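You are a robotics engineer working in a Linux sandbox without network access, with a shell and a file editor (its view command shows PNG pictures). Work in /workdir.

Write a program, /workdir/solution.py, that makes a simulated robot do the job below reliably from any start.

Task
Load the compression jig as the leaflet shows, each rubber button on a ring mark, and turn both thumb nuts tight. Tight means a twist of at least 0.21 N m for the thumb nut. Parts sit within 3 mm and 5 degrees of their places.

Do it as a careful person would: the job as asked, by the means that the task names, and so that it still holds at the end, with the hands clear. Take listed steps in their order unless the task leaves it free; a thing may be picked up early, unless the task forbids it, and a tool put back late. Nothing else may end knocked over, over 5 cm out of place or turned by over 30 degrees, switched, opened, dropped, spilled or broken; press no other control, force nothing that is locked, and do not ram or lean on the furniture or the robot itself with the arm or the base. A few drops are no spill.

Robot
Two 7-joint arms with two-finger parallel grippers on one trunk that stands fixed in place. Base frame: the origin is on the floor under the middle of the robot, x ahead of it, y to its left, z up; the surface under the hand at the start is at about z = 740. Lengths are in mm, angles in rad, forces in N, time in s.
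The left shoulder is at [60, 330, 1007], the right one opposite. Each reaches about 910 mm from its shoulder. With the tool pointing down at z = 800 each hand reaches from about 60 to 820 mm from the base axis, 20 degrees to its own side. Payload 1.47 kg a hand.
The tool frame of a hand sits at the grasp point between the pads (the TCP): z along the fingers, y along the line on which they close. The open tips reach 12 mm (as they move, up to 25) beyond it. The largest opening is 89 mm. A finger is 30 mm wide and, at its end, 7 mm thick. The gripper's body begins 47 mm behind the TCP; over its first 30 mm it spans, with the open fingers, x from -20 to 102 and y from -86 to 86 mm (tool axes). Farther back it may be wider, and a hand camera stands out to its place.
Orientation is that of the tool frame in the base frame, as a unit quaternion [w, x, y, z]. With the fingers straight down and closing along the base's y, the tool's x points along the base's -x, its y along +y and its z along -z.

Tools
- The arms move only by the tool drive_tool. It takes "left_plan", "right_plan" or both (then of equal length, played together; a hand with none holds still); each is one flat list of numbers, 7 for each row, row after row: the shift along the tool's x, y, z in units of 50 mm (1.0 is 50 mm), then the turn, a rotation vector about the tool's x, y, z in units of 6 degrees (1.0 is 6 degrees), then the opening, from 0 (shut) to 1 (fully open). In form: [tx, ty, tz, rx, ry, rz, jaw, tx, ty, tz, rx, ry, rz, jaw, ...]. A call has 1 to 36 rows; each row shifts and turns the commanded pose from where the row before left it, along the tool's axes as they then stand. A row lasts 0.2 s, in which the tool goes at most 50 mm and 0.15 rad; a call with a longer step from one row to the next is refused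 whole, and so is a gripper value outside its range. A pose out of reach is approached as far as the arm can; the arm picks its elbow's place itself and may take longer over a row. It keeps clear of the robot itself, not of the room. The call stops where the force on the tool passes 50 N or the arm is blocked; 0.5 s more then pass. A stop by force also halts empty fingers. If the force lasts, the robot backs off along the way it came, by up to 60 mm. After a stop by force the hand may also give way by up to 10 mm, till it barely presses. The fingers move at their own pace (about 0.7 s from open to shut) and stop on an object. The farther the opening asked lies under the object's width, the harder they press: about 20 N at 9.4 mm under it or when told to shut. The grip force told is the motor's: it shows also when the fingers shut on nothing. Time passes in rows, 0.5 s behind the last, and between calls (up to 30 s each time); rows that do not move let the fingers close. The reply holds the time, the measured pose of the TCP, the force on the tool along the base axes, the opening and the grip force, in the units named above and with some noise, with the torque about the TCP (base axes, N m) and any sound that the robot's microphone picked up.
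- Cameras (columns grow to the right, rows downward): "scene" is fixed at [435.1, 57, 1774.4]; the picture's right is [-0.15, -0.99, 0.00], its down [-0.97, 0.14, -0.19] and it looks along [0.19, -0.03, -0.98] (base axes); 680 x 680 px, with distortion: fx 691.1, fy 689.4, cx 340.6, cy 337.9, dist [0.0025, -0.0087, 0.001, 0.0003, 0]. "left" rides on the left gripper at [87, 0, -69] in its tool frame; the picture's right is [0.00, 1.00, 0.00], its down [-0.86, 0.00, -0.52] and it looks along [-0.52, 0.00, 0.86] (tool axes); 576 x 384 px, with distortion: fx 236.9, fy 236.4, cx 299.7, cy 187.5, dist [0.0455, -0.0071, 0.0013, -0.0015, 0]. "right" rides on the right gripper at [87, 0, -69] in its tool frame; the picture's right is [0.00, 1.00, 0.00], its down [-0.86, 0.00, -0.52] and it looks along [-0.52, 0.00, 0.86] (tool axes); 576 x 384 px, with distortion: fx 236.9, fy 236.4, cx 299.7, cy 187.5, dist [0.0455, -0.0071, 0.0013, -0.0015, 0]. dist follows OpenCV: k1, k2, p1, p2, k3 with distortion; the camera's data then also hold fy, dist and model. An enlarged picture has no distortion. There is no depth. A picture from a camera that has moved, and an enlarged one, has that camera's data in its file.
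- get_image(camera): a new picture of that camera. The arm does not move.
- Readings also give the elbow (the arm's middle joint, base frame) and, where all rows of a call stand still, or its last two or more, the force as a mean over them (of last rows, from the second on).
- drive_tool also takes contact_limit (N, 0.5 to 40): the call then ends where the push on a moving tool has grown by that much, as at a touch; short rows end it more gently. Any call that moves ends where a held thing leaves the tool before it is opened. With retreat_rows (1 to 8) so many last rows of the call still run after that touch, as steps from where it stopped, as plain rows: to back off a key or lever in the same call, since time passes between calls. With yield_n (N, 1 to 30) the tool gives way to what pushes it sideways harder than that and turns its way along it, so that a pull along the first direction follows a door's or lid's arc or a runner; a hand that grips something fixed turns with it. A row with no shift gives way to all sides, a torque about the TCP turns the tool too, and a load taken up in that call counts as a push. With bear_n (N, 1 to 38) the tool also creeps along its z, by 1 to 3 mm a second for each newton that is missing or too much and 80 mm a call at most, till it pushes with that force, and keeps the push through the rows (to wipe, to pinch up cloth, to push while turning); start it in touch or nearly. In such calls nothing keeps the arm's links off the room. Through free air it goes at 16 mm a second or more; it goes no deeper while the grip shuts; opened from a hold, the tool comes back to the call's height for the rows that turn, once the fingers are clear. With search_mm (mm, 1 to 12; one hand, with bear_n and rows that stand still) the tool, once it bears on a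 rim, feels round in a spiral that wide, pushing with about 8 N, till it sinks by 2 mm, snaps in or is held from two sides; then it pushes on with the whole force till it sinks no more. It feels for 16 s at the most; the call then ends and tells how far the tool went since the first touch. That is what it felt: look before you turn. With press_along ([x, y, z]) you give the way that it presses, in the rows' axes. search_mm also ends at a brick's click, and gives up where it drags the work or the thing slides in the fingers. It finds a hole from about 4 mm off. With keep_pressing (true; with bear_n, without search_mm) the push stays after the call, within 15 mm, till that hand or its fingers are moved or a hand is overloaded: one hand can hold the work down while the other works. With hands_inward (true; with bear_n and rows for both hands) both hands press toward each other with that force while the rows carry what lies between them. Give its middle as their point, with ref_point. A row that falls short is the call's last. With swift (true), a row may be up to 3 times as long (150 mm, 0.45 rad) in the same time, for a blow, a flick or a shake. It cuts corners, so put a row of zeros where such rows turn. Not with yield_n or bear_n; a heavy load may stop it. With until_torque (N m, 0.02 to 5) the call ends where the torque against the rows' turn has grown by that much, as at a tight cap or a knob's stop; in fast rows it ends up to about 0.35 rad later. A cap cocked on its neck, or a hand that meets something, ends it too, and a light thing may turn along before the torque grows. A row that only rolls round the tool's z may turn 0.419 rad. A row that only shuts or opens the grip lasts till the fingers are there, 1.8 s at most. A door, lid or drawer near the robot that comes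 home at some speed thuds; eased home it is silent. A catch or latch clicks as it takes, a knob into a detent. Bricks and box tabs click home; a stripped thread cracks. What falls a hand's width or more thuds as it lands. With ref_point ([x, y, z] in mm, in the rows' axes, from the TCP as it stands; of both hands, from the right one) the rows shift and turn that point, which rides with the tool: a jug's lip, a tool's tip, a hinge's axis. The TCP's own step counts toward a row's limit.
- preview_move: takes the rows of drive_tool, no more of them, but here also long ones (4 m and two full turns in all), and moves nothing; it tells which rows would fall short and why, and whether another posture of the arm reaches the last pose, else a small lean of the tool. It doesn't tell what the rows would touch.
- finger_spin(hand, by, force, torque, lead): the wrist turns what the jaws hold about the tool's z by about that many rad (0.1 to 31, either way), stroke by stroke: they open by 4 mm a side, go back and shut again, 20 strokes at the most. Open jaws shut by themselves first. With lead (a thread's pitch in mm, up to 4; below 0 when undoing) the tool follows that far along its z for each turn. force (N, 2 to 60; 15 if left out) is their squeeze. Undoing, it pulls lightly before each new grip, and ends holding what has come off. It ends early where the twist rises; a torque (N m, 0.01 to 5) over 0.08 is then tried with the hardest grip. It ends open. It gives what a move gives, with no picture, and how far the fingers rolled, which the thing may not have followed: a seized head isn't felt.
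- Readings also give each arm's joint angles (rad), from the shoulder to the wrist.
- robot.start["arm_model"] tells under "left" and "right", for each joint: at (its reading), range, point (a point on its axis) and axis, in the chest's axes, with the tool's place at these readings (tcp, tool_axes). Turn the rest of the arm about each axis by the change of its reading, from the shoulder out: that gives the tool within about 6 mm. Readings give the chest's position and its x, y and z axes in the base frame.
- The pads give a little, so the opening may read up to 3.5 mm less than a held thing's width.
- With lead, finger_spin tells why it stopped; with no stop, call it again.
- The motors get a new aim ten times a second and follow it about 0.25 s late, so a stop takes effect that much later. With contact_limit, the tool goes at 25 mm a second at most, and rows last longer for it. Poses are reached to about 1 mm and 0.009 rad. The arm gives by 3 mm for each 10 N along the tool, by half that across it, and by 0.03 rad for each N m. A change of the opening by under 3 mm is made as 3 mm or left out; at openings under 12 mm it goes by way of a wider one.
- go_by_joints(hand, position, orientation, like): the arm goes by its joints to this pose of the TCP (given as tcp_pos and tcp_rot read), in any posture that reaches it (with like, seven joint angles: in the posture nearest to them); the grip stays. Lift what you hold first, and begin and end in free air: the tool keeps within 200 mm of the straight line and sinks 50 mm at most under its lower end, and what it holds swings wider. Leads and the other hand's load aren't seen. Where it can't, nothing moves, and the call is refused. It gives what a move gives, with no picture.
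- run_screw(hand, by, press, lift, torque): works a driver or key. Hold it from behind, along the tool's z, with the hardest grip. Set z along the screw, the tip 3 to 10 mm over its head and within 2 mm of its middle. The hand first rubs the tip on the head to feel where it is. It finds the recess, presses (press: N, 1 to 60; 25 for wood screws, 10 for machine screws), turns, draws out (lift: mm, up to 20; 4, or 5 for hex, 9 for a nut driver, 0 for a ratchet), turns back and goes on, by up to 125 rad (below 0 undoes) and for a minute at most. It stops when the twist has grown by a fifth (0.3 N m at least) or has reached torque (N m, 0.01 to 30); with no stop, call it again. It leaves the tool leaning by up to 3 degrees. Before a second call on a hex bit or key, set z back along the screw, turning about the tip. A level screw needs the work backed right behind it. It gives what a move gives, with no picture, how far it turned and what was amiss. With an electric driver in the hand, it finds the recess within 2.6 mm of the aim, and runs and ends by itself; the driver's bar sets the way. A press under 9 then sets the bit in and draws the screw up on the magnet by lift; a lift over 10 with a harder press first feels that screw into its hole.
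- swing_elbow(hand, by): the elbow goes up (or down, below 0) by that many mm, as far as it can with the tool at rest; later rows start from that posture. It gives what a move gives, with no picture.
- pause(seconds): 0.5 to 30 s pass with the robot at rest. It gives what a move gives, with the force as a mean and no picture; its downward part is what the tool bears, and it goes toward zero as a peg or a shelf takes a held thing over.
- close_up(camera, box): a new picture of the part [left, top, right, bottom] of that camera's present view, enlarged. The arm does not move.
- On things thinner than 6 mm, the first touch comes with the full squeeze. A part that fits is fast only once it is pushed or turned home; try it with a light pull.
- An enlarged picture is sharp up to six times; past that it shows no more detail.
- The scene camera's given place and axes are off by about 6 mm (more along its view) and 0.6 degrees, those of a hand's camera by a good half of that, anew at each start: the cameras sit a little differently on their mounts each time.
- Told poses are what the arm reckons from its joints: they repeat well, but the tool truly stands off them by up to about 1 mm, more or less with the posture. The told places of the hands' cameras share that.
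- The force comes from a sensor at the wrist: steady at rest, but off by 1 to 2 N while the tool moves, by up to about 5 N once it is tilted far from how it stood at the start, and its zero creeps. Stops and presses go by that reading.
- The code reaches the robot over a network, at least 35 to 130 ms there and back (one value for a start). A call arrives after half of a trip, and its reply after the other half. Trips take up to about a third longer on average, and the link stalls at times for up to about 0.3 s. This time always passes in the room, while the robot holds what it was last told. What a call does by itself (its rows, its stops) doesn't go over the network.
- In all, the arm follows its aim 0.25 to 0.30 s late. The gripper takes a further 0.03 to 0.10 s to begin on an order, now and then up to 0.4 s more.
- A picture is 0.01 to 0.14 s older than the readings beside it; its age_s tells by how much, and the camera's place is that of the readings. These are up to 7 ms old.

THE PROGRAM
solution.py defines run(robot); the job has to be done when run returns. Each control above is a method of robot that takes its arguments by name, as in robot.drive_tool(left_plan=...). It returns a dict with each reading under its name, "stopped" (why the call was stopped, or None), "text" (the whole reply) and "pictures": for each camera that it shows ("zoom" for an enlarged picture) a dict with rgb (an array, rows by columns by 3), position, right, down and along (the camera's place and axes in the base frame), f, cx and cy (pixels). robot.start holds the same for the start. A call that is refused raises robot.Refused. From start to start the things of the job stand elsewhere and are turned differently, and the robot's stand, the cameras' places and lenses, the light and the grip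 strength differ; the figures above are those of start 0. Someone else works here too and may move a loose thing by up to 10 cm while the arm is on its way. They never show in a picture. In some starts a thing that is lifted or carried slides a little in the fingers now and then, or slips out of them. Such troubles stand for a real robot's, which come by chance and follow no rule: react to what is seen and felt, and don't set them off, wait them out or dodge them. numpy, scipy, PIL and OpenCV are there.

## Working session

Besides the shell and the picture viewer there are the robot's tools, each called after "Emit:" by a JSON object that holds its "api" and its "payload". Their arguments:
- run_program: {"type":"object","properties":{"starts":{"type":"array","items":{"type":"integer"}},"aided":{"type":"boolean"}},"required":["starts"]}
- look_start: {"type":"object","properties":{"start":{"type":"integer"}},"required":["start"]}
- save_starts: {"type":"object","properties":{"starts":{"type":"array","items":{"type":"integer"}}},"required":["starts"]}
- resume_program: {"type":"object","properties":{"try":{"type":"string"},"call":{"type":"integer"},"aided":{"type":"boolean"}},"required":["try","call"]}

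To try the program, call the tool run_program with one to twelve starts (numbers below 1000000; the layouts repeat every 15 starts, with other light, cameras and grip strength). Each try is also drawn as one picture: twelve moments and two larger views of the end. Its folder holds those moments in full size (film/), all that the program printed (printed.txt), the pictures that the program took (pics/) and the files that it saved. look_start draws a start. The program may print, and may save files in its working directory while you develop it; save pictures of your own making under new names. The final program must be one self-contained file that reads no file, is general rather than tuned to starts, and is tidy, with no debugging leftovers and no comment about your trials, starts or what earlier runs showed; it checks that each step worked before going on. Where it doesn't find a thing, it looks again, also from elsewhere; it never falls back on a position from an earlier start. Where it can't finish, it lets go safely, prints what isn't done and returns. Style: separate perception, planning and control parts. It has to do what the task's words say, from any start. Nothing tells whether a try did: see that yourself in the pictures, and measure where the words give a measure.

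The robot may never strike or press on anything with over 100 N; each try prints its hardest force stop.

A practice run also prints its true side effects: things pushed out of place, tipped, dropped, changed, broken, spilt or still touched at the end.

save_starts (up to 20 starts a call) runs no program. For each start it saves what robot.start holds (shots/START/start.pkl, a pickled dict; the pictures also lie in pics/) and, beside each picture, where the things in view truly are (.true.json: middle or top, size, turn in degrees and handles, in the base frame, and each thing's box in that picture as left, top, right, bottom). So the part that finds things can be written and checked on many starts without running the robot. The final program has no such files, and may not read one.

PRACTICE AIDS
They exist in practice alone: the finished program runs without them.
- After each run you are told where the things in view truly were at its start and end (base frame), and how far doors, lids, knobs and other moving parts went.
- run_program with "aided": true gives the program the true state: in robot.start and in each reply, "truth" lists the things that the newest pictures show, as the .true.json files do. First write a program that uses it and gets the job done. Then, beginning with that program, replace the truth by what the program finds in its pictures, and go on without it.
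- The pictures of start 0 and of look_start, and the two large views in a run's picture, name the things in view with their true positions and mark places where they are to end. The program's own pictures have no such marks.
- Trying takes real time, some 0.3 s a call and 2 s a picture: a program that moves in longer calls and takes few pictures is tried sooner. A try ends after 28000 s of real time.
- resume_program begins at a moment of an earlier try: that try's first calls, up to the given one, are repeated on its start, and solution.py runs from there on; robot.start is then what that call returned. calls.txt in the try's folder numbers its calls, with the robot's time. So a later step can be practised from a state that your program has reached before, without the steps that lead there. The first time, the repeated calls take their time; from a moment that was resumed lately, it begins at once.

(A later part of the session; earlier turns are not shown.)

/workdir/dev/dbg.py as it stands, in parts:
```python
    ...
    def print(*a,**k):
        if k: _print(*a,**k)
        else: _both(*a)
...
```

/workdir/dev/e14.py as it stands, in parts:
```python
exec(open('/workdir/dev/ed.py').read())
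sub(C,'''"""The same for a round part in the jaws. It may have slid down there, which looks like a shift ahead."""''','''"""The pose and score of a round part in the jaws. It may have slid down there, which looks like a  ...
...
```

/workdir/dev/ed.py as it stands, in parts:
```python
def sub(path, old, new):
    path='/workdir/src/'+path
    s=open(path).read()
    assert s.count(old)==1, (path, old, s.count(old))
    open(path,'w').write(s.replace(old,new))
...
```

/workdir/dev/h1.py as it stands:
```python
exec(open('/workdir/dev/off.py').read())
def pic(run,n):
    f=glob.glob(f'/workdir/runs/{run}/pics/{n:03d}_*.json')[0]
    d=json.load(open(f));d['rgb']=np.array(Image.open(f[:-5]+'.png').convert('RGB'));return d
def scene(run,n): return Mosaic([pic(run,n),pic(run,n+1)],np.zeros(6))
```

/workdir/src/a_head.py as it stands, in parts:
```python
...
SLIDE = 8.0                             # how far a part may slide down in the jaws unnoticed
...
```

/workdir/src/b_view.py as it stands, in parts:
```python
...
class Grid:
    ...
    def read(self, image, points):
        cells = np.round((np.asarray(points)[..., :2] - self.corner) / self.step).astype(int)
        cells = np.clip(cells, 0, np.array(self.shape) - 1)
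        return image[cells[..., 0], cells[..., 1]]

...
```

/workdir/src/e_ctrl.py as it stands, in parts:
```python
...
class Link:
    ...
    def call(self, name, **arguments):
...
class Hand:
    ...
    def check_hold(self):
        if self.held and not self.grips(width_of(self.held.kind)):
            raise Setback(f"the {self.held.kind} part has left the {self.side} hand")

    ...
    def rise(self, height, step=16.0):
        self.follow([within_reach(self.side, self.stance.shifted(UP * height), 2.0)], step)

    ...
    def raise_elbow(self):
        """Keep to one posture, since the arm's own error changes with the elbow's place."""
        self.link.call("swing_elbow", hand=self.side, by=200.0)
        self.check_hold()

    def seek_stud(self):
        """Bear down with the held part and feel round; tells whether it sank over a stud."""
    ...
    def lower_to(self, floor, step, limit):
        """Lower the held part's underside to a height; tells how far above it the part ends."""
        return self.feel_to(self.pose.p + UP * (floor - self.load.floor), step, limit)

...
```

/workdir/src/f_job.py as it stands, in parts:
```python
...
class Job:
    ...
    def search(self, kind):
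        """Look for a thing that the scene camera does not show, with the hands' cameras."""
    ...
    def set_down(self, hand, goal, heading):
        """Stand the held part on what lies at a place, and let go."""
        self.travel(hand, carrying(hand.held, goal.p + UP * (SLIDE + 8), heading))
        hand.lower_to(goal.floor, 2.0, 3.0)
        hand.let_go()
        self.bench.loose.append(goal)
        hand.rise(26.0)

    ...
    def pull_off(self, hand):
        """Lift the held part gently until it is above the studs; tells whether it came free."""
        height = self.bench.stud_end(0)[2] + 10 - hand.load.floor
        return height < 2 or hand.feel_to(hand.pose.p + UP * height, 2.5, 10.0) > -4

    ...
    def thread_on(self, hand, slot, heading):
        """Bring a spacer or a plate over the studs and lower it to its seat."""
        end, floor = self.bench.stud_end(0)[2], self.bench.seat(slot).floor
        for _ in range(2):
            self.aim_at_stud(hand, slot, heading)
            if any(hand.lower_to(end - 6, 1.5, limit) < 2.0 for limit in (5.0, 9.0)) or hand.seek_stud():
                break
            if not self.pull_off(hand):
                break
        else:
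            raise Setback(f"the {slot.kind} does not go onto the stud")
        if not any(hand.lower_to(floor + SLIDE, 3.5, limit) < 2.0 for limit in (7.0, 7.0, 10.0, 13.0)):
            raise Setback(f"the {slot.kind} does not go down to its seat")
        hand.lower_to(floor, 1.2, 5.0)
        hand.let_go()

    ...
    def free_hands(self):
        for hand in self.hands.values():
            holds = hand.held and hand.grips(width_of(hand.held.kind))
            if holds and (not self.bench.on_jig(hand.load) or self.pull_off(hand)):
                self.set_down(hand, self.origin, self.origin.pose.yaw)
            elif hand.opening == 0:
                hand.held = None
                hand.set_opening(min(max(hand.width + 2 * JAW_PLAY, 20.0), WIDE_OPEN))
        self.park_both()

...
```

```bash
cd /workdir; cat dev/dbg.py; echo ------; cat dev/side.py; echo -----; cat dev/x8.py; echo ----; cat dev/probe.py; echo ----; cat dev/ed.py
```

```text
# ---- practice-only logging ----
import pickle as _pk, time as _time
np.set_printoptions(precision=2,suppress=True,linewidth=200)
_TR=[];_LOG=[];_N=[0];_F=open('log.txt','w');_T=[0]
def _p(*a): print(*a,file=_F,flush=True)
_print=print
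def _both(*a): _print('#%d'%_N[0],*a);_p('!!',*a)
_call0=Link.call
def _call(self,name,**a):
    r=_call0(self,name,**a);_N[0]+=1
    if r.get('truth'): _TR.append((_N[0],name,r['truth']))
    if 'left_tcp_pos' in r and name not in('get_image','close_up'):
        sides=[k[:-5] for k in a if k.endswith('_plan')] or ([a['hand']] if 'hand' in a else ['left','right'])
        extra={k[:50]:str(v)[:230] for k,v in r.items() if k not in('text','pictures','truth','arm_model','time') and v is not None and not k.startswith(('left_','right_','chest')) and 'joints allow' not in k and not k.startswith(('stopped in','stops so','right hand out','left hand out'))}
        for h in sides:
            n=len(a.get(h+'_plan',[]))//7
            _p('  #%d %s %s t%.0f n%d'%(_N[0],name[:5],h[0],r['time'],n),np.array(r[h+'_tcp_pos']),'F',r[h+'_force'],'T',r[h+'_wrist_torque'],'w',r[h+'_gripper_width'],r[h+'_finger_force'],'j4,7',r[h+'_joint angles'][2],r[h+'_joint angles'][6],{k:v for k,v in a.items() if not k.endswith('_plan')} or '',extra or '')
    return r
Link.call=_call
_look0=Hand.view
def _look(self,*a,**k):
    v=_look0(self,*a,**k)
    _LOG.append(dict(n=_N[0],side=self.side,rgb=np.nan_to_num(v.rgb).astype(np.uint8),white=self.white,told=(v.told.p,v.told.R),focal=v.focal,centre=v.centre,dist=v.dist,mount=self.mount,tool=(self.pose.p,self.pose.R),width=self.width,args=[]))
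    _p('  #%d look %s f%.0f'%(_N[0],self.side[0],v.focal[0]))
    return v
Hand.view=_look
def _plain(x):
    if isinstance(x,Pose): return ('Pose',x.p,x.R)
    if isinstance(x,Thing): return ('Thing',x.kind,x.pose.p,x.pose.R)
    if isinstance(x,list): return [_plain(y) for y in x]
    if isinstance(x,Grid): return ('Grid',np.array(x.middle),x.half,x.step)
    if isinstance(x,tuple) and x and isinstance(x[0],Circle): return ('Circles',[(c.along,c.radius,c.look) for c in x])
    return x
_depth=[0]
def _spy(name,show):
    f=globals()[name]
    def g(*a,**k):
        _depth[0]+=1
        try: r=f(*a,**k)
        finally: _depth[0]-=1
        if not _depth[0]:
            _p('    =',name,*show(a,r))
            if _LOG and isinstance(a[0],View) and not isinstance(a[0],Mosaic): _LOG[-1]['args'].append((name,[_plain(x) for x in a[1:]]))
        return r
    globals()[name]=g
def _d(g,p): return (g.inverse()@p).p,np.degrees(turn_vector(g.R.T@p.R))
def _ts(ts): return ' '.join('%s(%.0f,%.0f)%.2f'%(t.kind[:3],*t.p[:2],t.score) for t in ts)
def _m(m): return [None] if not m else ['%s %s(%d,%d)>(%d,%d) l%d h%d/%d d%d r%.1f/%.1f'%(m.side[0],m.thing.kind,*m.thing.p[:2],*m.goal.p[:2],m.lean,m.take.heading,m.put.heading,m.take.draw,m.take.room,m.put.room)]
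_spy('locate_marks',lambda a,r:(r[0].p,*_d(a[1],r[0]),'q%.2f'%r[1]))
_spy('locate_round_part',lambda a,r:(a[1],r[0].p,*_d(a[2],r[0]),'q%.2f'%r[1]))
_spy('locate_jig',lambda a,r:(r[0].p,'%.1f'%r[0].yaw,*_d(a[1],r[0]),'q%.2f'%r[1]))
_spy('locate_held_part',lambda a,r:(a[1].kind,r[0].p,*_d(a[1].pose,r[0]),'q%.2f'%r[1]))
_spy('locate_plate',lambda a,r:(r.p,*_d(a[1],r.pose),'q%.2f'%r.score,r.blank) if r else (None,))
_spy('confirm_hint',lambda a,r:(_ts([a[1]]),r and r.p))
_spy('locate_stud',lambda a,r:(r[0],r[0]-a[1],'q%.2f'%r[1]))
_spy('locate_resting',lambda a,r:(r.kind,r.p,'tilt %.0f yaw %.0f q%.2f'%(r.pose.tilt,bearing(r.pose.R[:,2]),r.score)))
_spy('locate_upright',lambda a,r:(_ts([r[0]] if r[0] else []),'|',_ts(r[1])))
_spy('locate_tumbled',lambda a,r:(a[1].kind,a[1].p,)+((r.middle,'tilt %.0f yaw %.0f q%.2f'%(r.pose.tilt,bearing(r.pose.R[:,2]),r.score)) if r else (None,)))
_spy('plan_pluck',lambda a,r:(r[0],*[(s.p,round(s.heading),s.lean) for s in r[1:] if s]))
_spy('plan_topple',lambda a,r:(r[0],*[(s.p,round(s.heading),s.lean) for s in (r[1] or [])[1:4:2]]))
_spy('stud_depth',lambda a,r:(r,))
_spy('find_hints',lambda a,r:(_ts(r),))
_spy('spacer_score',lambda a,r:('q%.2f'%r,))
_spy('find_kind',lambda a,r:(_ts(r),))
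_spy('find_round_parts',lambda a,r:(_ts(r),))
_spy('survey_bench',lambda a,r:(_ts(r.things),'| %d hints'%len(r.hints),_ts(r.hints[:3])))
_spy('calibrate_mount',lambda a,r:(r[0][:3],r[0][3:]*1000,r[1].p,r[1].yaw,r[2]))
_spy('plan_filling',lambda a,r:_m(r));_spy('plan_aside',lambda a,r:_m(r));_spy('plan_drag',lambda a,r:(r,))
_JOB=[]
_init0=Job.__init__
def _init(self,robot): _init0(self,robot);_JOB.append(self)
Job.__init__=_init
_run0=run
def run(robot):
    global print
    t=_time.time()
    def print(*a,**k):
        if k: _print(*a,**k)
        else: _both(*a)
    try: _run0(robot)
    finally:
        _pk.dump(_LOG,open('log.pkl','wb'));_pk.dump(_TR,open('truth.pkl','wb'));_print('real %.0f s, cpu %.0f s'%(_time.time()-t,_time.process_time()))
------

def _side(job):
    h=job.hands['left'];h.opening=WIDE_OPEN;j=job.bench.jig.p
    job.move_to(h,Stance(np.array([j[0]-180,j[1]+60,900]),-15.,0.))
    h.follow([Stance(np.array([j[0]-160,j[1]+45,850]),-15.,80.)])
    h.look(slab(job.bench.jig.shifted(UP*60),(200,60,60)))
    t=job.link.robot.get_image(camera='left').get('truth')
    if t:
        jig=[x for x in t if 'jig base' in x['name']][0];c=np.array(jig['centre']);u=unit(jig['yaw'])[:2]
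        e=[(round((x['centre'][2]-762)/20),round(float(min(np.linalg.norm(np.array(x["centre"][:2])-c[:2]-k*38*u) for k in(-1,0,1))),1)) for x in t if 'button' in x['name']]
        _print('offsets',sorted(e))
_work0=Job.work
def _work(self):
    r=_work0(self)
    _print('gaps',[round(float(g),2) for g in self.bench.gaps.values()])
    _side(self)
    return r
Job.work=_work
-----

# stop once the three layers are loaded
def _proceed(self):
    b=self.bench
    if not self.ready: self.find_jig()
    if b.level==0: self.fill_all(spacer_slots(0))
    while b.level<3:
        self.draw_near();self.load_layer(b.level)
    self.park_both()
Job.proceed=_proceed
----

def run(robot):
    class R:
        def __init__(s,r):
            s.r=r;P={k:r.get_image(camera=k)['pictures'][k] for k in('left','right','scene')}
            s.start=dict(r.pause(seconds=0.5));s.start['pictures']=P
        def __getattr__(s,k): return getattr(s.r,k)
    job=Job(R(robot))
    for h in job.hands.values():
        h.opening=h.width
        if h.pose.p[2]<880: h.rise(50)
    job.bench.jig=Pose.level([720,-1,756.],90)
    job.park_both()
    h=job.hands['left'];h.opening=WIDE_OPEN
    job.move_to(h,Stance(np.array([540.,60,900]),-15.,0.))
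    h.follow([Stance(np.array([560.,45,850]),-15.,80.)])
    h.look(slab(job.bench.jig.shifted(UP*60),(200,60,60)))
    seen={}
    for c in ('left',):
        for x in robot.get_image(camera=c).get('truth') or []:
            if any(k in x['name'] for k in ('button','steel plate','nut')):
                seen[(x['name'],tuple(x['centre']))]=x
    for (n,c),x in sorted(seen.items(), key=lambda kv:(kv[0][1][2],kv[0][1][1])):
        print(n[:12],c,x['yaw'],x['tilt'],x['foot_top_z'])
----
def sub(path, old, new):
    path='/workdir/src/'+path
    s=open(path).read()
    assert s.count(old)==1, (path, old, s.count(old))
    open(path,'w').write(s.replace(old,new))
def between(path, a, b, new):
    path='/workdir/src/'+path
    s=open(path).read()
    assert s.count(a)==1, (path,a,s.count(a))
    i=s.index(a); j=len(s) if b is None else s.index(b,i)
    open(path,'w').write(s[:i]+new+s[j:])
    return s[i:j]
A,B,C,P,E,J='a_head.py','b_view.py','c_fit.py','d_plan.py','e_ctrl.py','f_job.py'
```

```bash
cd /workdir; sed -n 1,330p src/d_plan.py
```

```text
# ---------------------------------------------------------------------------
# Planning
# ---------------------------------------------------------------------------

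SHOULDERS = {"left": np.array([60.0, 330.0, 1007.0]), "right": np.array([60.0, -330.0, 1007.0])}
ARM_SPAN = 649.0                        # shoulder to wrist, stretched
WRIST_BACK, WRIST_ASIDE = 247.0, 76.0   # the wrist's place, seen from the TCP
WIDE_OPEN = 89.0
FINGER_WIDTH = 30.0
CAMERA_AT = np.array([87.0, 0.0, -69.0])
CAMERA_SLANT = 31.2                     # of its view against the fingers
WRIST_TURN = 120.0                      # either way from straight outward
CROSS_REACH = 520.0                     # sideways from the shoulder
LEANS = tuple(np.arange(0.0, 33.0, 4.0))
FLIP_LEANS = (64.0, -19.0)              # between these, the hand and its camera stay clear of the bench
PLUCK_OPENING = 42.0                    # takes a round part whichever way it lies
OFF_CENTRE = 20.0                       # leaves room on a plate for the other hand
MEETING = np.array([580.0, 0.0, 950.0])     # where a plate passes from hand to hand
PLATE_DRAWS = (0.0, 6.0, 12.0, 18.0)
JAW_PLAY = 5.0                          # between an open finger and the part
LEAST_MARGIN, NUT_MARGIN = 5.0, 8.0     # of the arm's reach
LEAST_ROOM, FAIR_ROOM, AMPLE_ROOM = 1.5, 4.0, 8.0


@dataclass(frozen=True, eq=False)
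class Stance:
    """A tool pose with the jaws level: the camera's side faces the heading, and the fingers lean that way."""
    p: np.ndarray
    heading: float
    lean: float

    @property
    def pose(self):
        ahead, lean = unit(self.heading), np.radians(self.lean)
        x = ahead * np.cos(lean) + UP * np.sin(lean)
        z = ahead * np.sin(lean) - UP * np.cos(lean)
        return Pose(self.p, np.column_stack([x, unit(self.heading - 90), z]))

    def shifted(self, shift):
        return replace(self, p=self.p + shift)

    def toward(self, other, share):
        return Stance(*(a + share * (b - a) for a, b in
                        ((self.p, other.p), (self.heading, other.heading), (self.lean, other.lean))))


def outward(side, point):
    """The bearing of a point from a shoulder."""
    return bearing(point - SHOULDERS[side])


def reach_margin(side, stance):
    """How far the arm is from being stretched."""
    axis = stance.pose.R[:, 2]
    line = stance.p - WRIST_BACK * axis - SHOULDERS[side]
    along = line @ axis
    return ARM_SPAN - float(np.hypot(np.linalg.norm(line - along * axis) - WRIST_ASIDE, along))


def can_reach(side, stances, margin=LEAST_MARGIN):
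    return all(reach_margin(side, stance) > margin and abs(stance.p[1] - SHOULDERS[side][1]) < CROSS_REACH
               and abs(stance.heading - outward(side, stance.p)) < WRIST_TURN for stance in stances)


def within_reach(side, stance, margin=5.0):
    """The stance, drawn toward the shoulder as far as the arm needs."""
    while reach_margin(side, stance) < margin and apart(stance.p, SHOULDERS[side]) > 300:
        stance = stance.shifted(-2.0 * unit(outward(side, stance.p)))
    return stance


def hand_boxes(opening):
    """The hand as boxes (low corner, high corner) in the tool's frame."""
    tip, gap = tip_length(opening), opening / 2
    finger = [((-15, gap, tip - 44), (15, gap + 7, tip)),
              ((-10, gap, tip - 44), (10, gap + 14, tip - 7)),
              ((-15, gap, -36), (15, gap + 30, tip - 40)),
              ((-15, gap, -80), (15, gap + 52, -30))]
    mirrored = [((x0, -y1, z0), (x1, -y0, z1)) for (x0, y0, z0), (x1, y1, z1) in finger]
    body = [((-22, -50, -80), (22, 50, -47)), ((-38, -52, -200), (38, 52, -80)),
            ((-58, -18, -124), (-30, 18, -80)), ((30, -16, -130), (112, 16, -65))]
    return np.array(finger + mirrored + body, float)


def finger_solids(tool, opening, margin):
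    """Corners of the fingers and their links, as they stand before the hand's camera."""
    tip, gap = tip_length(opening), opening / 2 - margin
    wide = 15.0 + margin
    outlines = [[(gap, tip + margin), (gap + 7 + 2 * margin, tip + margin), (gap, tip - 44), (gap + 9, tip - 44)],
                [(gap + 5, tip - 7), (gap + 15 + 2 * margin, tip - 7), (gap, -45), (gap + 19 + 2 * margin, tip - 42)],
                [(gap, tip - 42), (gap + 19 + 2 * margin, tip - 40), (gap + 56, -45), (gap - 2, -45)]]
    return [tool.to_world([(x, sign * y, z) for x in (-half, half) for y, z in outline])
            for outline, half in zip(outlines, (wide, wide - 4, wide)) for sign in (-1, 1)]


def held_boxes(held):
    """A held thing as boxes in the tool's frame."""
    half = width_of(held.kind) / 2
    cuts = np.linspace(-0.5, 0.5, 5) * PLATE_SIZE[0] if held.kind == "plate" else (-half, half)
    pieces = [held.pose.to_world([(x, y, z) for x in ends for y in (-half, half) for z in (0, -height_of(held.kind))])
              for ends in zip(cuts, cuts[1:])]
    return np.array([(corners.min(0), corners.max(0)) for corners in pieces])


def column(point, radius, low, high):
    """Points on an upright cylinder."""
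    levels = np.linspace(high, low, int((high - low) / 6) + 2)
    return np.concatenate([arc(at_height(point, z), radius, count=int(radius) + 5) for z in levels])


def surroundings(thing, radius=36.0):
    """Points round a small part, to frame an enlarged picture of it."""
    return column(thing.p, radius, thing.floor, thing.floor + 30)


def slab(pose, size):
    """Points on the top and the sides of a box whose top's middle has this pose."""
    x, y = (np.linspace(-side / 2, side / 2, int(side / 7) + 2) for side in size[:2])
    top = np.array([(a, b, 0.0) for a in x for b in y])
    rim = top[(abs(top[:, 0]) == x[-1]) | (abs(top[:, 1]) == y[-1])]
    return pose.to_world(np.concatenate([top] + [rim - UP * z for z in np.arange(7.0, size[2], 7.0)]))


def outside_slab(pose, size, points):
    """Level distance of points from a box's outline; zero inside."""
    return np.linalg.norm(np.maximum(abs(pose.to_local(points)[..., :2]) - np.array(size[:2]) / 2, 0), axis=-1)


def outside_thing(thing, points):
    if thing.kind == "plate":
        return outside_slab(thing.pose, PLATE_SIZE, points)
    return np.linalg.norm((points - thing.p)[..., :2], axis=-1) - SHAPES[thing.kind].radius


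def thing_points(thing):
    if thing.kind == "plate":
        return slab(thing.pose, (*PLATE_SIZE[:2], min(thing.p[2] - TABLE, 22.0)))
    top = thing.p[2] if thing.score else thing.floor + width_of(thing.kind)
    return column(thing.p, SHAPES[thing.kind].radius, thing.floor + 4, top)


def clearance(stance, boxes, points):
    """The least distance from the points to boxes in the tool's frame; below zero inside them."""
    local = stance.pose.to_local(points).astype(np.float32)
    low, high = boxes.astype(np.float32).transpose(1, 0, 2)
    local = local[((local > low.min(0) - 20) & (local < high.max(0) + 20)).all(1), None]
    if not len(local):
        return 20.0
    beyond = np.maximum(low - local, local - high)
    squares = (np.maximum(beyond, 0) ** 2).sum(-1).min()
    return float(min(np.sqrt(squares), 20.0) if squares > 0 else beyond.max(-1).min())


def near(points, place, radius):
    return points[np.hypot(*(points[:, :2] - place[:2]).T) < radius]


@dataclass(frozen=True)
class Slot:
    """A part's place in the jig; level counts the plates under it."""
    kind: str
    level: int
    along: float = 0.0

    @property
    def side(self):
        return "left" if self.along > 0 else "right"


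def spacer_slots(level):
    return [Slot("spacer", level, stud) for stud in STUDS]


def button_slots(level):
    return [Slot(LAYERS[level], level, mark) for mark in MARKS]


NUT_SLOTS = {"left": Slot("nut", len(LAYERS), STUDS[1]), "right": Slot("nut", len(LAYERS), STUDS[0])}


class Bench:
    """What is known of the bench: the jig, what is in it, and what lies about."""

    def __init__(self):
        self.jig = None                 # the base's top; its x axis runs from the right stud to the left
        self.filled = set()
        self.gaps = {}                  # between a nut and the top plate, by its slot
        self.loose = []
        self.hints = []                 # of parts on the jig's top layer
        self.survey = None
        self.foreign = np.zeros((0, 3))
        self.ground = False             # the survey's cells where the bench is bare, but for round parts
        self.mishaps = []               # (place, heading) of grips that failed
        self.doubted = {}               # things that were not borne out, with what was there instead, if anything

    @property
    def level(self):
        return sum(slot.kind == "plate" for slot in self.filled)

    def deck(self, level):
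        return self.jig.shifted(UP * level * LAYER_HEIGHT)

    def seat(self, slot):
        """A part as it sits in its slot."""
        height = LAYER_HEIGHT if slot.kind == "plate" else height_of(slot.kind) + self.gaps.get(slot, 0.0)
        return Thing(slot.kind, Pose(self.deck(slot.level).along(slot.along, height), self.jig.R))

    def stud_end(self, along):
        return self.jig.along(along, STUD_LENGTH)

    def on_jig(self, thing):
        return outside_slab(self.jig, BASE_SIZE, thing.p) < 5

    def lying(self, kind):
        return [thing for thing in self.loose if thing.kind == kind]

    def strays(self):
        """The loose parts that lie on top of the jig."""
        return [thing for thing in self.loose if self.on_jig(thing) and thing.floor > TABLE + 5]

    def wanting(self, kind):
        """How many parts of a kind are not in the jig yet."""
        return KIT[kind] - sum(slot.kind == kind for slot in self.filled)

    def points(self, without=None):
        """Points on all that a hand has to keep clear of."""
        parts = [self.foreign] + [thing_points(thing) for thing in self.loose if thing is not without]
        if self.jig is not None:
            parts.append(slab(self.jig, BASE_SIZE))
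            parts += [column(end, STUD_RADIUS, self.jig.p[2], end[2]) for end in map(self.stud_end, STUDS)]
            parts += [thing_points(self.seat(slot)) for slot in self.filled]
        return np.concatenate(parts)

    def amended(self, thing):
        """A thing as closer looks have shown it, or None."""
        for seen, instead in self.doubted.items():
            thing = instead if thing and thing.among([seen], 6.0) else thing
        return thing

    def lacks(self, kind):
        return len(self.lying(kind)) < self.wanting(kind)

    def adopt(self, survey):
        """Take the loose parts from a survey, the clearest first."""
        self.survey = survey
        seen = [thing for thing in survey.things if not self.on_jig(thing)]
        things = [thing for thing in self.strays() if thing.score]
        things += sorted(filter(None, map(self.amended, seen)), key=lambda thing: -thing.score)
        things += [hint for hint in filter(None, map(self.amended, self.hints)) if not hint.among(things, 20.0)]
        self.loose = [thing for kind in KIT
                      for thing in [thing for thing in things if thing.kind == kind][:self.wanting(kind)]]

    def beside(self, things, distance):
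        """The survey's cells that lie within a distance of any of the things."""
        ground = self.survey.grid.points(TABLE)
        cells = np.zeros(self.survey.grid.shape, bool)
        for thing in things:
            cells |= outside_thing(thing, ground) < distance
        return cells

    def newly_covered(self):
        """The survey's cells where the bench was bare at first and something unknown covers it now."""
        off_jig = outside_slab(self.jig, BASE_SIZE, self.survey.grid.points(TABLE)) > 12
        known = self.loose + [thing for thing in self.survey.things if thing.kind == "plate"]
        return self.ground & ~self.survey.bare & ~self.beside(known, 14.0) & off_jig

    def take_stock(self):
        """On the untouched bench, what the survey shows beside the kit is foreign, and is taken to be tall."""
        survey = self.survey
        surplus = [thing for thing in survey.things if thing.kind in SHAPES and thing not in self.loose]
        self.doubted.update(dict.fromkeys(surplus))
        ground = survey.grid.points(TABLE)
        unknown = np.maximum.accumulate(survey.bare, axis=0) & ~survey.bare
        unknown &= outside_slab(self.jig, BASE_SIZE, ground) > 22
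        for thing in self.loose:
            unknown &= outside_thing(thing, ground) > (40 if thing.kind == "plate" else 14)
        depth = ndimage.distance_transform_edt(ndimage.binary_opening(unknown, iterations=8)) * survey.grid.step
        ground[..., 2] += np.minimum(1.7 * depth + 10, 140)
        self.foreign = ground[::7, ::7][depth[::7, ::7] > 4]
        self.ground = survey.bare | self.beside([thing for thing in self.loose if thing.kind in SHAPES], 22.0)


def grasp_stance(thing, heading, lean, draw=0.0):
    """Where the tool holds a part, with its finger tips just clear of what the part stands on.

    With draw, the tool stands so much nearer to the robot, and the closing jaws draw the part there.
    """
    axes = Stance(np.zeros(3), heading, lean).pose.R
    if thing.kind == "plate" and thing.floor > TABLE + RACK_HEIGHT - 4:
        aside, depth = 0.0, PLATE_SIZE[2] + 1.0
    else:
        aside = min(7.0, 0.35 * lean)
        spare = 4.0 if thing.kind == "nut" else 1.6
        room = thing.p[2] - TABLE if thing.kind == "plate" else height_of(thing.kind)
        depth = room - spare - (FINGER_WIDTH / 2 - aside) * np.sin(np.radians(lean))
    tip = thing.p - UP * depth + aside * axes[:, 0] - draw * np.sign(axes[0, 1]) * axes[:, 1]
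    tip -= OFF_CENTRE * thing.blank * unit(heading)
    return Stance(tip - tip_length(width_of(thing.kind)) * axes[:, 2], heading, lean)


def gripped(thing, stance):
    """A thing in the tool's frame, once the jaws have centred and squared it."""
    normal = thing.pose.R[:, 2]
    pitch = np.arctan2(normal @ unit(stance.heading), normal[2])
    held = stance.pose.inverse() @ Pose.level(thing.p, stance.heading)
    return replace(thing, pose=Pose(held.p * [1, 0, 1], held.R @ turn([0.0, pitch, 0.0])))


def carrying(held, top, heading):
    """The stance in which a held thing is level, with its top's middle at top."""
    normal = held.pose.R[:, 2]
    stance = Stance(np.zeros(3), heading, float(np.degrees(np.arctan2(normal[0], -normal[2]))))
    return stance.shifted(top - (stance.pose @ held.pose).p)


def camera_stance(side, target, heading, lean, distance, slant=CAMERA_SLANT - 8.0):
    """A stance from which the hand's camera sees the target, clear of the fingers."""
    axes = Stance(np.zeros(3), heading, lean).pose.R
    sight = np.array([-np.sin(np.radians(slant)), 0.0, np.cos(np.radians(slant))])
    return within_reach(side, Stance(target - axes @ (CAMERA_AT + distance * sight), heading, lean), 10.0)


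def parking(side, eye, area):
    """A place of rest beside the robot where the arm hides as little of the area as can be from the eye."""
    sights = area.points(TABLE)[::20, ::20].reshape(-1, 3) - eye
    sights /= np.linalg.norm(sights, axis=1)[:, None]
    sign = np.sign(SHOULDERS[side][1])

    def hidden(place):
        hand = np.linspace(place + UP * 40, place + UP * 265, 8) - eye
```

```bash
cd /workdir; ls runs | tail -5; grep -n "sank\|search_mm" runs/050*5106/log.txt | cut -c1-330; grep -c . runs/050*5106/log.txt; cat dev/lg.sh; cat dev/rs.py
```

```text
049_start6012
050_start4029
050_start4043
050_start5106
050_start5108
557:  #399 drive l t700 n2 [720.8   8.2 839.6] F [-1.3, 2.1, -2.6] T [-0.08, -0.01, 0.03] w 46.0 22.7 j4,7 0.157 -1.368 {'bear_n': 5.0, 'search_mm': 4.0, 'press_along': [-0.33989030054849734, -0.0012199939000304971, 0.9404642976785118]} {'stopped': 'stopped in row 2 (left hand): it sank and bears again, or is held from two sides
1332
#!/bin/bash
# lg.sh RUN from to [width]
awk -v a=$2 -v b=$3 '{ if (match($0,/^  #[0-9]+/)) n=substr($0,4,RLENGTH-3)+0; if (n>=a && n<=b) print }' /workdir/runs/$1/log.txt | sed -E "s/ T \[[^]]*\]//; s/ j4,7 [-0-9.]+ [-0-9.]+//; s/\{'contact_limit': ([0-9.]+)\}/cl\1/; s/drive //; s/ t[0-9]+ / /; s/\{'stopped': .stopped in row ([0-9]+)[^:]*: (.{25}).*/STOP\1 \2/; s/locate_//; s/  +/ /g; s/\[0. 0. 0.\] //; s/\[ /[/g" | cut -c1-${4:-170}
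"""rs.py RUN:CALL:LEVEL ... -> dev/x_state.py : job state for a resume at a moment with empty hands (picked by the start's time)."""
import sys,re,json,glob,zlib,base64,pickle,numpy as np
exec(open('/workdir/dev/h1.py').read())
num=lambda s:[float(x) for x in re.findall(r'-?\d+\.?\d*',s)]
out=[]
for arg in sys.argv[1:]:
    run,call,level=arg.split(':');call=int(call)
    d='/workdir/runs/'+run
    n=0;jig=base=cal=None;mounts={};side=None;t=0
    for l in open(d+'/log.txt'):
        m=re.match(r'  #(\d+)',l)
        if m: n=int(m.group(1))
        if n>call: break
        m=re.match(r'  #\d+ \w+ \w t(\d+)',l)
        if m: t=int(m.group(1))
        m=re.match(r'  #\d+ look (\w)',l)
        if m: side={'l':'left','r':'right'}[m.group(1)]
        if base is None and 'survey_bench' in l: base=num(re.search(r'bas\([^)]*\)',l).group(0))
        if 'calibrate_mount' in l:
            v=num(l);mounts[side]=v[:3]+[x/1000 for x in v[3:6]];cal=v[6:10];jig=cal
        if '= locate_jig' in l and float(l.split('q')[-1])>.4: jig=num(l)[:4]
    ks=sorted(int(f.split('/')[-1][:-10]) for f in glob.glob(d+'/pics/*_zoom.json'))
    k=ks[0];v0=scene(run,k);mt=np.zeros(6);mt[:3]=v0.told.R.T@np.array([cal[0]-base[0],cal[1]-base[1],0])
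    b=Bench();b.jig=Pose.level([*cal[:2],756.],cal[3]);b.adopt(survey_bench(Mosaic([pic(run,k),pic(run,k+1)],mt),WORK_AREA));b.take_stock()
    blob=base64.b64encode(zlib.compress(pickle.dumps((b.ground,b.foreign)))).decode()
    out.append(dict(t=t,blob=blob,mounts=mounts,jig=jig,shift=[cal[0]-base[0],cal[1]-base[1],0],level=int(level)))
open('/workdir/dev/x_state.py','w').write('\n_STS='+repr(out)+'''
_init1=Job.__init__
class _R:
    def __init__(s,r):
        s.r=r;P={k:r.get_image(camera=k)['pictures'][k] for k in('left','right','scene')}
        s.start=dict(r.pause(seconds=0.5));s.start['pictures']=P
    def __getattr__(s,k): return getattr(s.r,k)
def _init2(self,robot):
    r=_R(robot);_init1(self,r)
    _ST=min(_STS,key=lambda s:abs(s['t']-r.start['time']))
    for s,m in _ST['mounts'].items():
        hand=self.hands[s];hand.mount=np.array(m);hand.calibrated=True
        hand.opening=0.0 if hand.reading('finger_force')>5 else hand.width
    self.scene_mount[:3]=View(self.link.lenses['scene']).told.R.T@np.array(_ST['shift'],float)
    self.bench.jig=Pose.level([*_ST['jig'][:2],756.0],_ST['jig'][3])
    for k in range(_ST['level']): self.bench.filled|=set(spacer_slots(k)+button_slots(k)+[Slot('plate',k)])
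    import zlib,base64
    self.bench.ground,self.bench.foreign=_pk.loads(zlib.decompress(base64.b64decode(_ST['blob'])))
    self.free_hands()
    for hand in self.hands.values(): hand.white=bench_colour(self.sight_jig(hand),self.bench.jig.p)
    self.ready=True;self.setbacks=2
Job.__init__=_init2
''')
```

```bash
cd /workdir; sh dev/lg.sh 050_start5106 386 408 200; echo; cat runs/050_start5106/printed.txt | head -30; grep -c "swing" runs/050_start5106/log.txt
```

```text
 #386 look l f237
 = plate [623.08 236.82 761.42] [2.31 0.95 -0.58] [-0.06 0.13 -0.47] q0.69 False
 #387 l n5 [624.6 244.4 787.1] F [-0.6, 0.2, -0.5] w 55.6 0.1 
 #388 l n6 [623.8 245. 774.7] F [-0.7, 0.5, -0.7] w 55.6 0.1 cl4.0 
 #389 l n1 [623.8 245. 774.8] F [0.5, 0.1, -0.5] w 46.0 22.8 
 #390 l n4 [623.4 244.8 798.8] F [-0.7, -0.1, -5.7] w 46.0 22.9 
 #391 l n13 [672.3 5.8 864.6] F [-0.8, 0.5, -5.4] w 46.0 23.1 
 #392 swing l n0 [673.7 7.3 865.6] F [0.0, 0.7, -5.2] w 46.0 22.5 {'hand': 'left', 'by': 200.0} 
 #393 look l f237
 = marks [673.54 -0.81 851.83] [-0.13 -0.23 -0.41] [-0.05 0.1 -0.33] q0.83
 #394 look l f953
 = stud [721.08 -72.95 829.5 ] [1.66 1.57 0. ] q0.67
 #395 l n10 [719.4 5.6 860.3] F [-0.6, -0.1, -5.6] w 46.0 22.9 
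 #396 l n3 [721.4 6.3 857.9] F [-0.7, 0.3, -5.3] w 46.0 23.0 
 #397 l n9 [721.9 6.7 851.2] F [-0.4, 0.1, -2.4] w 46.0 23.1 cl5.0 STOP9 the force on the tool cha
 #398 l n4 [721.9 6.7 851.2] F [-3.2, 1.5, 3.6] w 46.0 23.2 cl9.0 
 #399 l n2 [720.8 8.2 839.6] F [-1.3, 2.1, -2.6] w 46.0 22.7 {'bear_n': 5.0, 'search_mm': 4.0, 'press_along': [-0.33989030054849734, -0.0012199939000304971, 0.9404642976785118]} STOP2 it sank and bear
 #400 l n1 [720.8 8.2 839.6] F [-1.5, 1.4, -3.2] w 46.0 22.6 cl7.0 
 #401 l n8 [721.2 8.3 839.4] F [-0.3, 0.6, -2.3] w 46.0 23.0 cl5.0 STOP5 the force on the tool cha
 #402 l n1 [721.2 8.3 839.6] F [-0.6, 0.2, -0.5] w 55.6 0.0 
 #403 l n4 [721.3 8.3 863.1] F [-0.9, 0.6, -0.7] w 55.6 0.1 
 #404 l n15 [675.6 -6.2 881.1] F [-0.2, 0.3, -0.6] w 88.8 0.0 
 #405 swing l n0 [675.5 -6.4 881. ] F [-0.6, 0.6, -0.7] w 88.8 0.0 {'hand': 'left', 'by': 200.0} 
 #406 look l f426
 = jig [720. -6.75 756. ] 90.1 [-5.79 0.99 0. ] q0.56
 = marks [721.87 -2.25 820.18] [4.5 -1.87 2.68] [0. 0. 1.75] q0.39
!! Setback: the plate does not lie on its buttons
 #407 l n18 [329.9 429.5 931.3] F [-0.5, 0.3, -0.5] w 88.8 0.0 
 #408 l n18 [674.1 0.6 882.2] F [-0.7, 0.4, -0.4] w 88.8 0.0 

#305 Setback: the spacer part has left the left hand
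#406 Setback: the plate does not lie on its buttons
#446 Setback: no spacer part is in sight
#482 Setback: no spacer part is in sight
#518 Setback: no spacer part is in sight
#561 Setback: no spacer part is in sight
#601 Setback: no spacer part is in sight
#641 Setback: no spacer part is in sight
#677 Setback: no spacer part is in sight
#716 Setback: no spacer part is in sight
#753 Setback: no spacer part is in sight
#796 Setback: no spacer part is in sight
#836 Setback: no spacer part is in sight
#872 Setback: no spacer part is in sight
#909 Setback: no spacer part is in sight
gaps []
#913 Not done: the nuts are not tight; parts not in the jig: 3 green, 2 spacer, 2 nut, 1 plate
real 1477 s, cpu 283 s
144
```

```bash
cd /workdir; grep -H "search_mm" runs/0[34]*/log.txt runs/05*/log.txt | sed -E 's/ T \[[^]]*\]//; s/\{.bear_n.*\} \{/ /' | awk '{print}' | cut -c1-190 | awk '{ for(i=1;i<=NF;i++) if($i=="w") w=$(i+1); c[int(w+0.5)]++; if (w>40) print } END { for (k in c) print k, c[k] }'; ls runs/0[34]*/log.txt runs/05*/log.txt | wc -l
python - <<'E'
import re,glob,numpy as np
# final plate heights: last drive before the opening from w~46 over the jig
out=[]
for f in sorted(glob.glob('/workdir/runs/04[2-9]*/log.txt')+glob.glob('/workdir/runs/05*/log.txt')):
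    L=[l for l in open(f) if re.match(r'  #\d+ drive',l)]
    for i,l in enumerate(L):
        m=re.search(r"\[\s*([-\d.]+)\s+([-\d.]+)\s+([-\d.]+)\] F.* w ([\d.]+) ([\d.]+).*contact_limit': 5.0",l)
        if m and 44<float(m.group(4))<47 and i+1<len(L) and ' w 55.' in L[i+1]:
            p=re.search(r"\[\s*([-\d.]+)\s+([-\d.]+)\s+([-\d.]+)\]",L[i-1])
            out.append((round(float(p.group(3))-float(m.group(3)),1),f.split('/')[-2]))
print(len(out),sorted(out)[:12],sorted(out)[-5:])
E
```

```text
runs/040_start4045/log.txt:  #149 drive l t1353 n2 [720.5   5.1 834.9] F [-0.4, -1.0, -1.7] w 45.9 27.8 j4,7 0.283 -1.216  'stopped': 'stopped in row 2 (left hand): it sank and bears again, 
runs/042_start5108/log.txt:  #275 drive l t515 n2 [718.8   4.3 809.5] F [-0.5, -0.1, -1.6] w 46.0 27.8 j4,7 0.131 -1.361  'stopped': 'stopped in row 2 (left hand): it sank and bears again, o
runs/042_start5110/log.txt:  #364 drive l t653 n2 [720.2   6.8 828.1] F [0.1, -0.8, -1.7] w 45.9 21.1 j4,7 0.208 -1.286  'stopped': 'stopped in row 2 (left hand): it sank and bears again, or
runs/050_start4029/log.txt:  #258 drive l t481 n2 [719.6   5.3 809.4] F [-0.4, 0.2, 1.3] w 46.1 27.9 j4,7 0.374 -1.239  'the left tool went since the first touch': '[-1.4, 2.0, -0.3]'}
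runs/050_start5106/log.txt:  #399 drive l t700 n2 [720.8   8.2 839.6] F [-1.3, 2.1, -2.6] w 46.0 22.7 j4,7 0.157 -1.368  'stopped': 'stopped in row 2 (left hand): it sank and bears again, or
23 2
30 1
46 5
45Traceback (most recent call last):
  File "<stdin>", line 10, in <module>
AttributeError: 'NoneType' object has no attribute 'group'
```

```bash
cd /workdir; sed -n 330,420p src/d_plan.py
```

```text
        hand = np.linspace(place + UP * 40, place + UP * 265, 8) - eye
        return (np.linalg.norm(np.cross(sights[:, None], hand), axis=-1).min(1) < 70).sum() // 20

    place = min((np.array([x, sign * y, 930.0]) for x, y in ((330, 430), (280, 520), (220, 560))), key=hidden)
    return Stance(place, outward(side, place) - sign * 80, 0.0)


def route(side, start, goal, boxes, points):
    """Stances from start to goal, as low as the things under way allow."""
    count = int(max(apart(start.p, goal.p) / 14, abs(goal.heading - start.heading) / 4,
                    abs(goal.lean - start.lean) / 4)) + 2
    way = [start.toward(goal, share) for share in np.linspace(0, 1, count)]

    def raised(stance, z):
        return within_reach(side, replace(stance, p=at_height(stance.p, z)))

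    heights = np.full(count, max(min(start.p[2], goal.p[2]), TABLE + 55))
    for k, stance in enumerate(way):
        while heights[k] < TABLE + 260 and clearance(raised(stance, heights[k]), boxes, points) < 14:
            heights[k] += 8
    heights = ndimage.maximum_filter1d(heights, 5, mode="nearest")
    heights[0], heights[-1] = max(heights[0], start.p[2]), max(heights[-1], goal.p[2])
    heights = (heights - 14.0 * abs(np.arange(count)[:, None] - np.arange(count))).max(1)
    heights = np.minimum(np.maximum.accumulate(heights), np.maximum.accumulate(heights[::-1])[::-1])
    return [raised(stance, z) for stance, z in zip(way, heights)] + [goal]


@dataclass(frozen=True)
class Grip:
    heading: float
    draw: float
    room: float                         # between the hand and other things
    merit: float


@dataclass(frozen=True, eq=False)
class Move:
    """One hand takes a thing and puts it at a goal; the lean stays, so the thing stays level."""
    side: str
    lean: float
    thing: Thing
    goal: Thing
    take: Grip
    put: Grip

    @property
    def room(self):
        return min(self.take.room, self.put.room)

    @property
    def merit(self):
        return 2 * min(self.take.merit, self.put.merit) + self.take.merit + self.put.merit - 0.004 * self.lean ** 2


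def open_for(kind, draw=0.0):
    return min(width_of(kind) + 2 * (JAW_PLAY + draw), WIDE_OPEN)


def best_grip(side, lean, draw, thing, points, rise, mishaps):
    """The best heading for a hand that comes down on a thing from rise above it; None if it can't reach."""
    boxes = hand_boxes(open_for(thing.kind, draw))
    ahead = outward(side, thing.p)
    if abs(thing.p[1] - SHOULDERS[side][1]) > CROSS_REACH:
        return None
    best = None
    for heading in thing.pose.yaw + np.arange(-360, 361, 180 if thing.kind == "plate" else 10):
        if abs(heading - ahead) > WRIST_TURN:
            continue
        stance = grasp_stance(thing, heading, lean, draw)
        sweep = [stance.shifted(UP * z) for z in np.linspace(0, rise, int(rise / 28) + 2)]
        margin = min(reach_margin(side, sweep[0]), reach_margin(side, sweep[-1]))
        if margin < (1.0 if thing.kind == "nut" and thing.floor > TABLE + 40 else LEAST_MARGIN):
            continue
        failed = sum(apart(place, thing.p) < 12 and abs(heading - tried) < 25 for place, tried in mishaps)
        merit = 0.06 * min(margin, 22) - 0.008 * abs(heading - ahead) - 3.0 * failed - 0.08 * draw
        if best is None or merit + AMPLE_ROOM > best.merit:
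            room = min(clearance(stance, boxes, points) for stance in sweep)
            if best is None or merit + min(room, AMPLE_ROOM) > best.merit:
                best = Grip(float(heading), draw, room, merit + min(room, AMPLE_ROOM))
    return best


def plan_move(bench, thing, goals, sides=tuple(SHOULDERS), leans=LEANS):
    """The best way to bring a thing to one of the goals, or None."""
    points = bench.points(without=thing)

    def gripper_of(target):
        around = near(points[points[:, 2] > target.floor + 1], target.p, 170)
        over_jig = outside_slab(bench.jig, BASE_SIZE, target.p) == 0
        rise = bench.stud_end(0)[2] + 6 - target.floor if over_jig else 26.0
        return lambda side, lean, draw=0.0: best_grip(side, lean, draw, target, around, rise, bench.mishaps)
```

```bash
cd /workdir; cat > /tmp/e1.py <<'E'
exec(open('/workdir/dev/ed.py').read())
sub(E,'''        self.link.call("swing_elbow", hand=self.side, by=200.0)
        self.check_hold()
''','''        self.link.call("swing_elbow", hand=self.side, by=200.0)
        self.link.call("pause", seconds=0.5)        # the tool has to settle before its pose is read
        self.check_hold()
''')
sub(J,'''        if not any(hand.lower_to(floor + SLIDE, 3.5, limit) < 2.0 for limit in (7.0, 7.0, 10.0, 13.0)):
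''','''        slack = 3.0 if slot.kind == "plate" else SLIDE      # a plate may tip in the jaws and hang on one stud
        if not any(hand.lower_to(floor + slack, 3.5, limit) < 2.0 for limit in (7.0, 7.0, 10.0, 13.0)):
''')
sub(J,'''self.pull_off(hand)):
                self.set_down(hand, self.origin''','''self.pull_off(hand)):
                hand.rise(16.0)
                self.set_down(hand, self.origin''')
E
python /tmp/e1.py; python dev/lint.py; ./mk.sh dev/side.py; cat dev/t25.py; cat dev/t26.py; cat dev/t22.py
```

```text
undefined top x
undefined top y
2427 lines
exec(open('/workdir/dev/h1.py').read())
allr=[]
for d in sorted(sum([glob.glob(a) for a in sys.argv[1:]],[])):
    run=d[5:]
    if '049_start4029' in d: continue
    V=load(run);res={}
    for n,v in V.items():
        bs=[a[1] for a in v.args if a[0]=='locate_round_part' and a[1][0] in LAYERS]
        js=[a[1] for a in v.args if a[0]=='locate_jig']
        if len(bs)==3 and js:
            level=js[0][1];jig,_=locate_jig(v,unplain(js[0][0]),level);deck=jig.shifted(UP*level*LAYER_HEIGHT)
            seen,share=locate_marks(v,deck,3,(0,),(3,3,0,0,0,1))
            o=[]
            for b in bs:
                p=locate_round_part(v,b[0],unplain(b[1]),2,(2,2,0,0,0,0))[0].p
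                k=int(round((p-jig.p)@jig.R[:,0]/38))
                o.append((k,*(p-deck.along(38*k))[:2],*(p-seen.along(38*k))[:2],share))
            res[level]=sorted(o)
    a=np.array(sum(res.values(),[]));allr.append(a)
    print(run,'vs studs',np.hypot(a[:,1],a[:,2]).round(1),a[:,1:3].mean(0),'| vs rings',np.hypot(a[:,3],a[:,4]).round(1),a[:,3:5].mean(0),a[::3,5])
a=np.concatenate(allr)
for k in(-1,0,1): print(k,a[a[:,0]==k][:,1:5].mean(0),a[a[:,0]==k][:,1:5].std(0))
print(np.percentile(np.hypot(a[:,1],a[:,2]),[50,90,99,100]),np.percentile(np.hypot(a[:,3],a[:,4]),[50,90,99,100]))
import sys,glob,re,numpy as np
np.set_printoptions(precision=2,suppress=True,linewidth=200)
num=lambda s:[float(x) for x in re.findall(r'-?\d+\.?\d*',s)]
for d in sorted(sum([glob.glob(a) for a in sys.argv[1:]],[])):
    L=open(d+'/log.txt').read().split('\n');out=[]
    for i,l in enumerate(L):
        if '= locate_stud' in l and '= locate_marks' in L[i-2]:
            v=num(l);m=num(L[i-2]);seq=''
            for k in range(i+3,i+10):
                if ' n1 ' in L[k] and 'contact' not in L[k] and 'bear' not in L[k]: break
                seq+='S' if 'search' in L[k] else 'x' if 'stopped' in L[k] else '.'
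            f=num(re.search(r'F \[[^]]*\]',L[i+3]).group(0))
            out.append('(%4.1f %4.1f|%4.1f %4.1f %4.1f y%4.1f F%4.1f %4.1f %-5s)'%(v[3],v[4],*m[3:6],m[8],f[0],f[1],seq))
    print(d[5:8],d[-4:],*out)
exec(open('/workdir/dev/h1.py').read())
import re
def stud_depth(view, nut):
    away = bearing(nut.p - view.camera.p)
    depths = np.arange(1.0, 11.3, 0.05)
    edge = arc(nut.p, 3.96, away - 25, away + 25, 21)
    blue = tone(view.sample(edge - UP * depths[:, None, None]))[..., 2].mean(1)
    rise = ndimage.gaussian_filter1d(blue, 4.0, order=1, mode='nearest')
    k = rise.argmax()
    return depths[k], rise[k]*10
if __name__=='__main__':
  for d in sorted(glob.glob(sys.argv[1])):
    run=d[5:]
    V=load(run)
    spins=[(int(m.group(1)),m.group(2),float(m.group(3))) for m in re.finditer(r"#(\d+) finge (\w).*'fingers rolled': '([-\d.]+)'",open(d+'/log.txt').read())]
    ns=[n for n,v in V.items() if any(a[0]=='locate_round_part' and a[1][0]=='nut' and a[1][1][1][2]>800 for a in v.args)]
    rows={'l':[],'r':[]}
    for n in ns:
        v=V[n];a=[a for a in v.args if a[0]=='locate_round_part'][0][1]
        p,s=locate_round_part(v,'nut',unplain(a[1]),9,(4,4,4,0,0,0))
        h,q=stud_depth(v,p)
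        left=sum(r for k,s_,r in spins if s_==v.side[0] and k>n)*1.5/2/np.pi
        rows[v.side[0]].append((p.p[2]-829.5,h,q,left))
    print(run)
    for s,r in rows.items():
        r=np.array(r)
        print('  ',s,'final by stud',r[:,1]-r[:,3],'bias %.2f'%np.mean(r[1:,0]-r[1:,1]),'q',r[:3,2])
```

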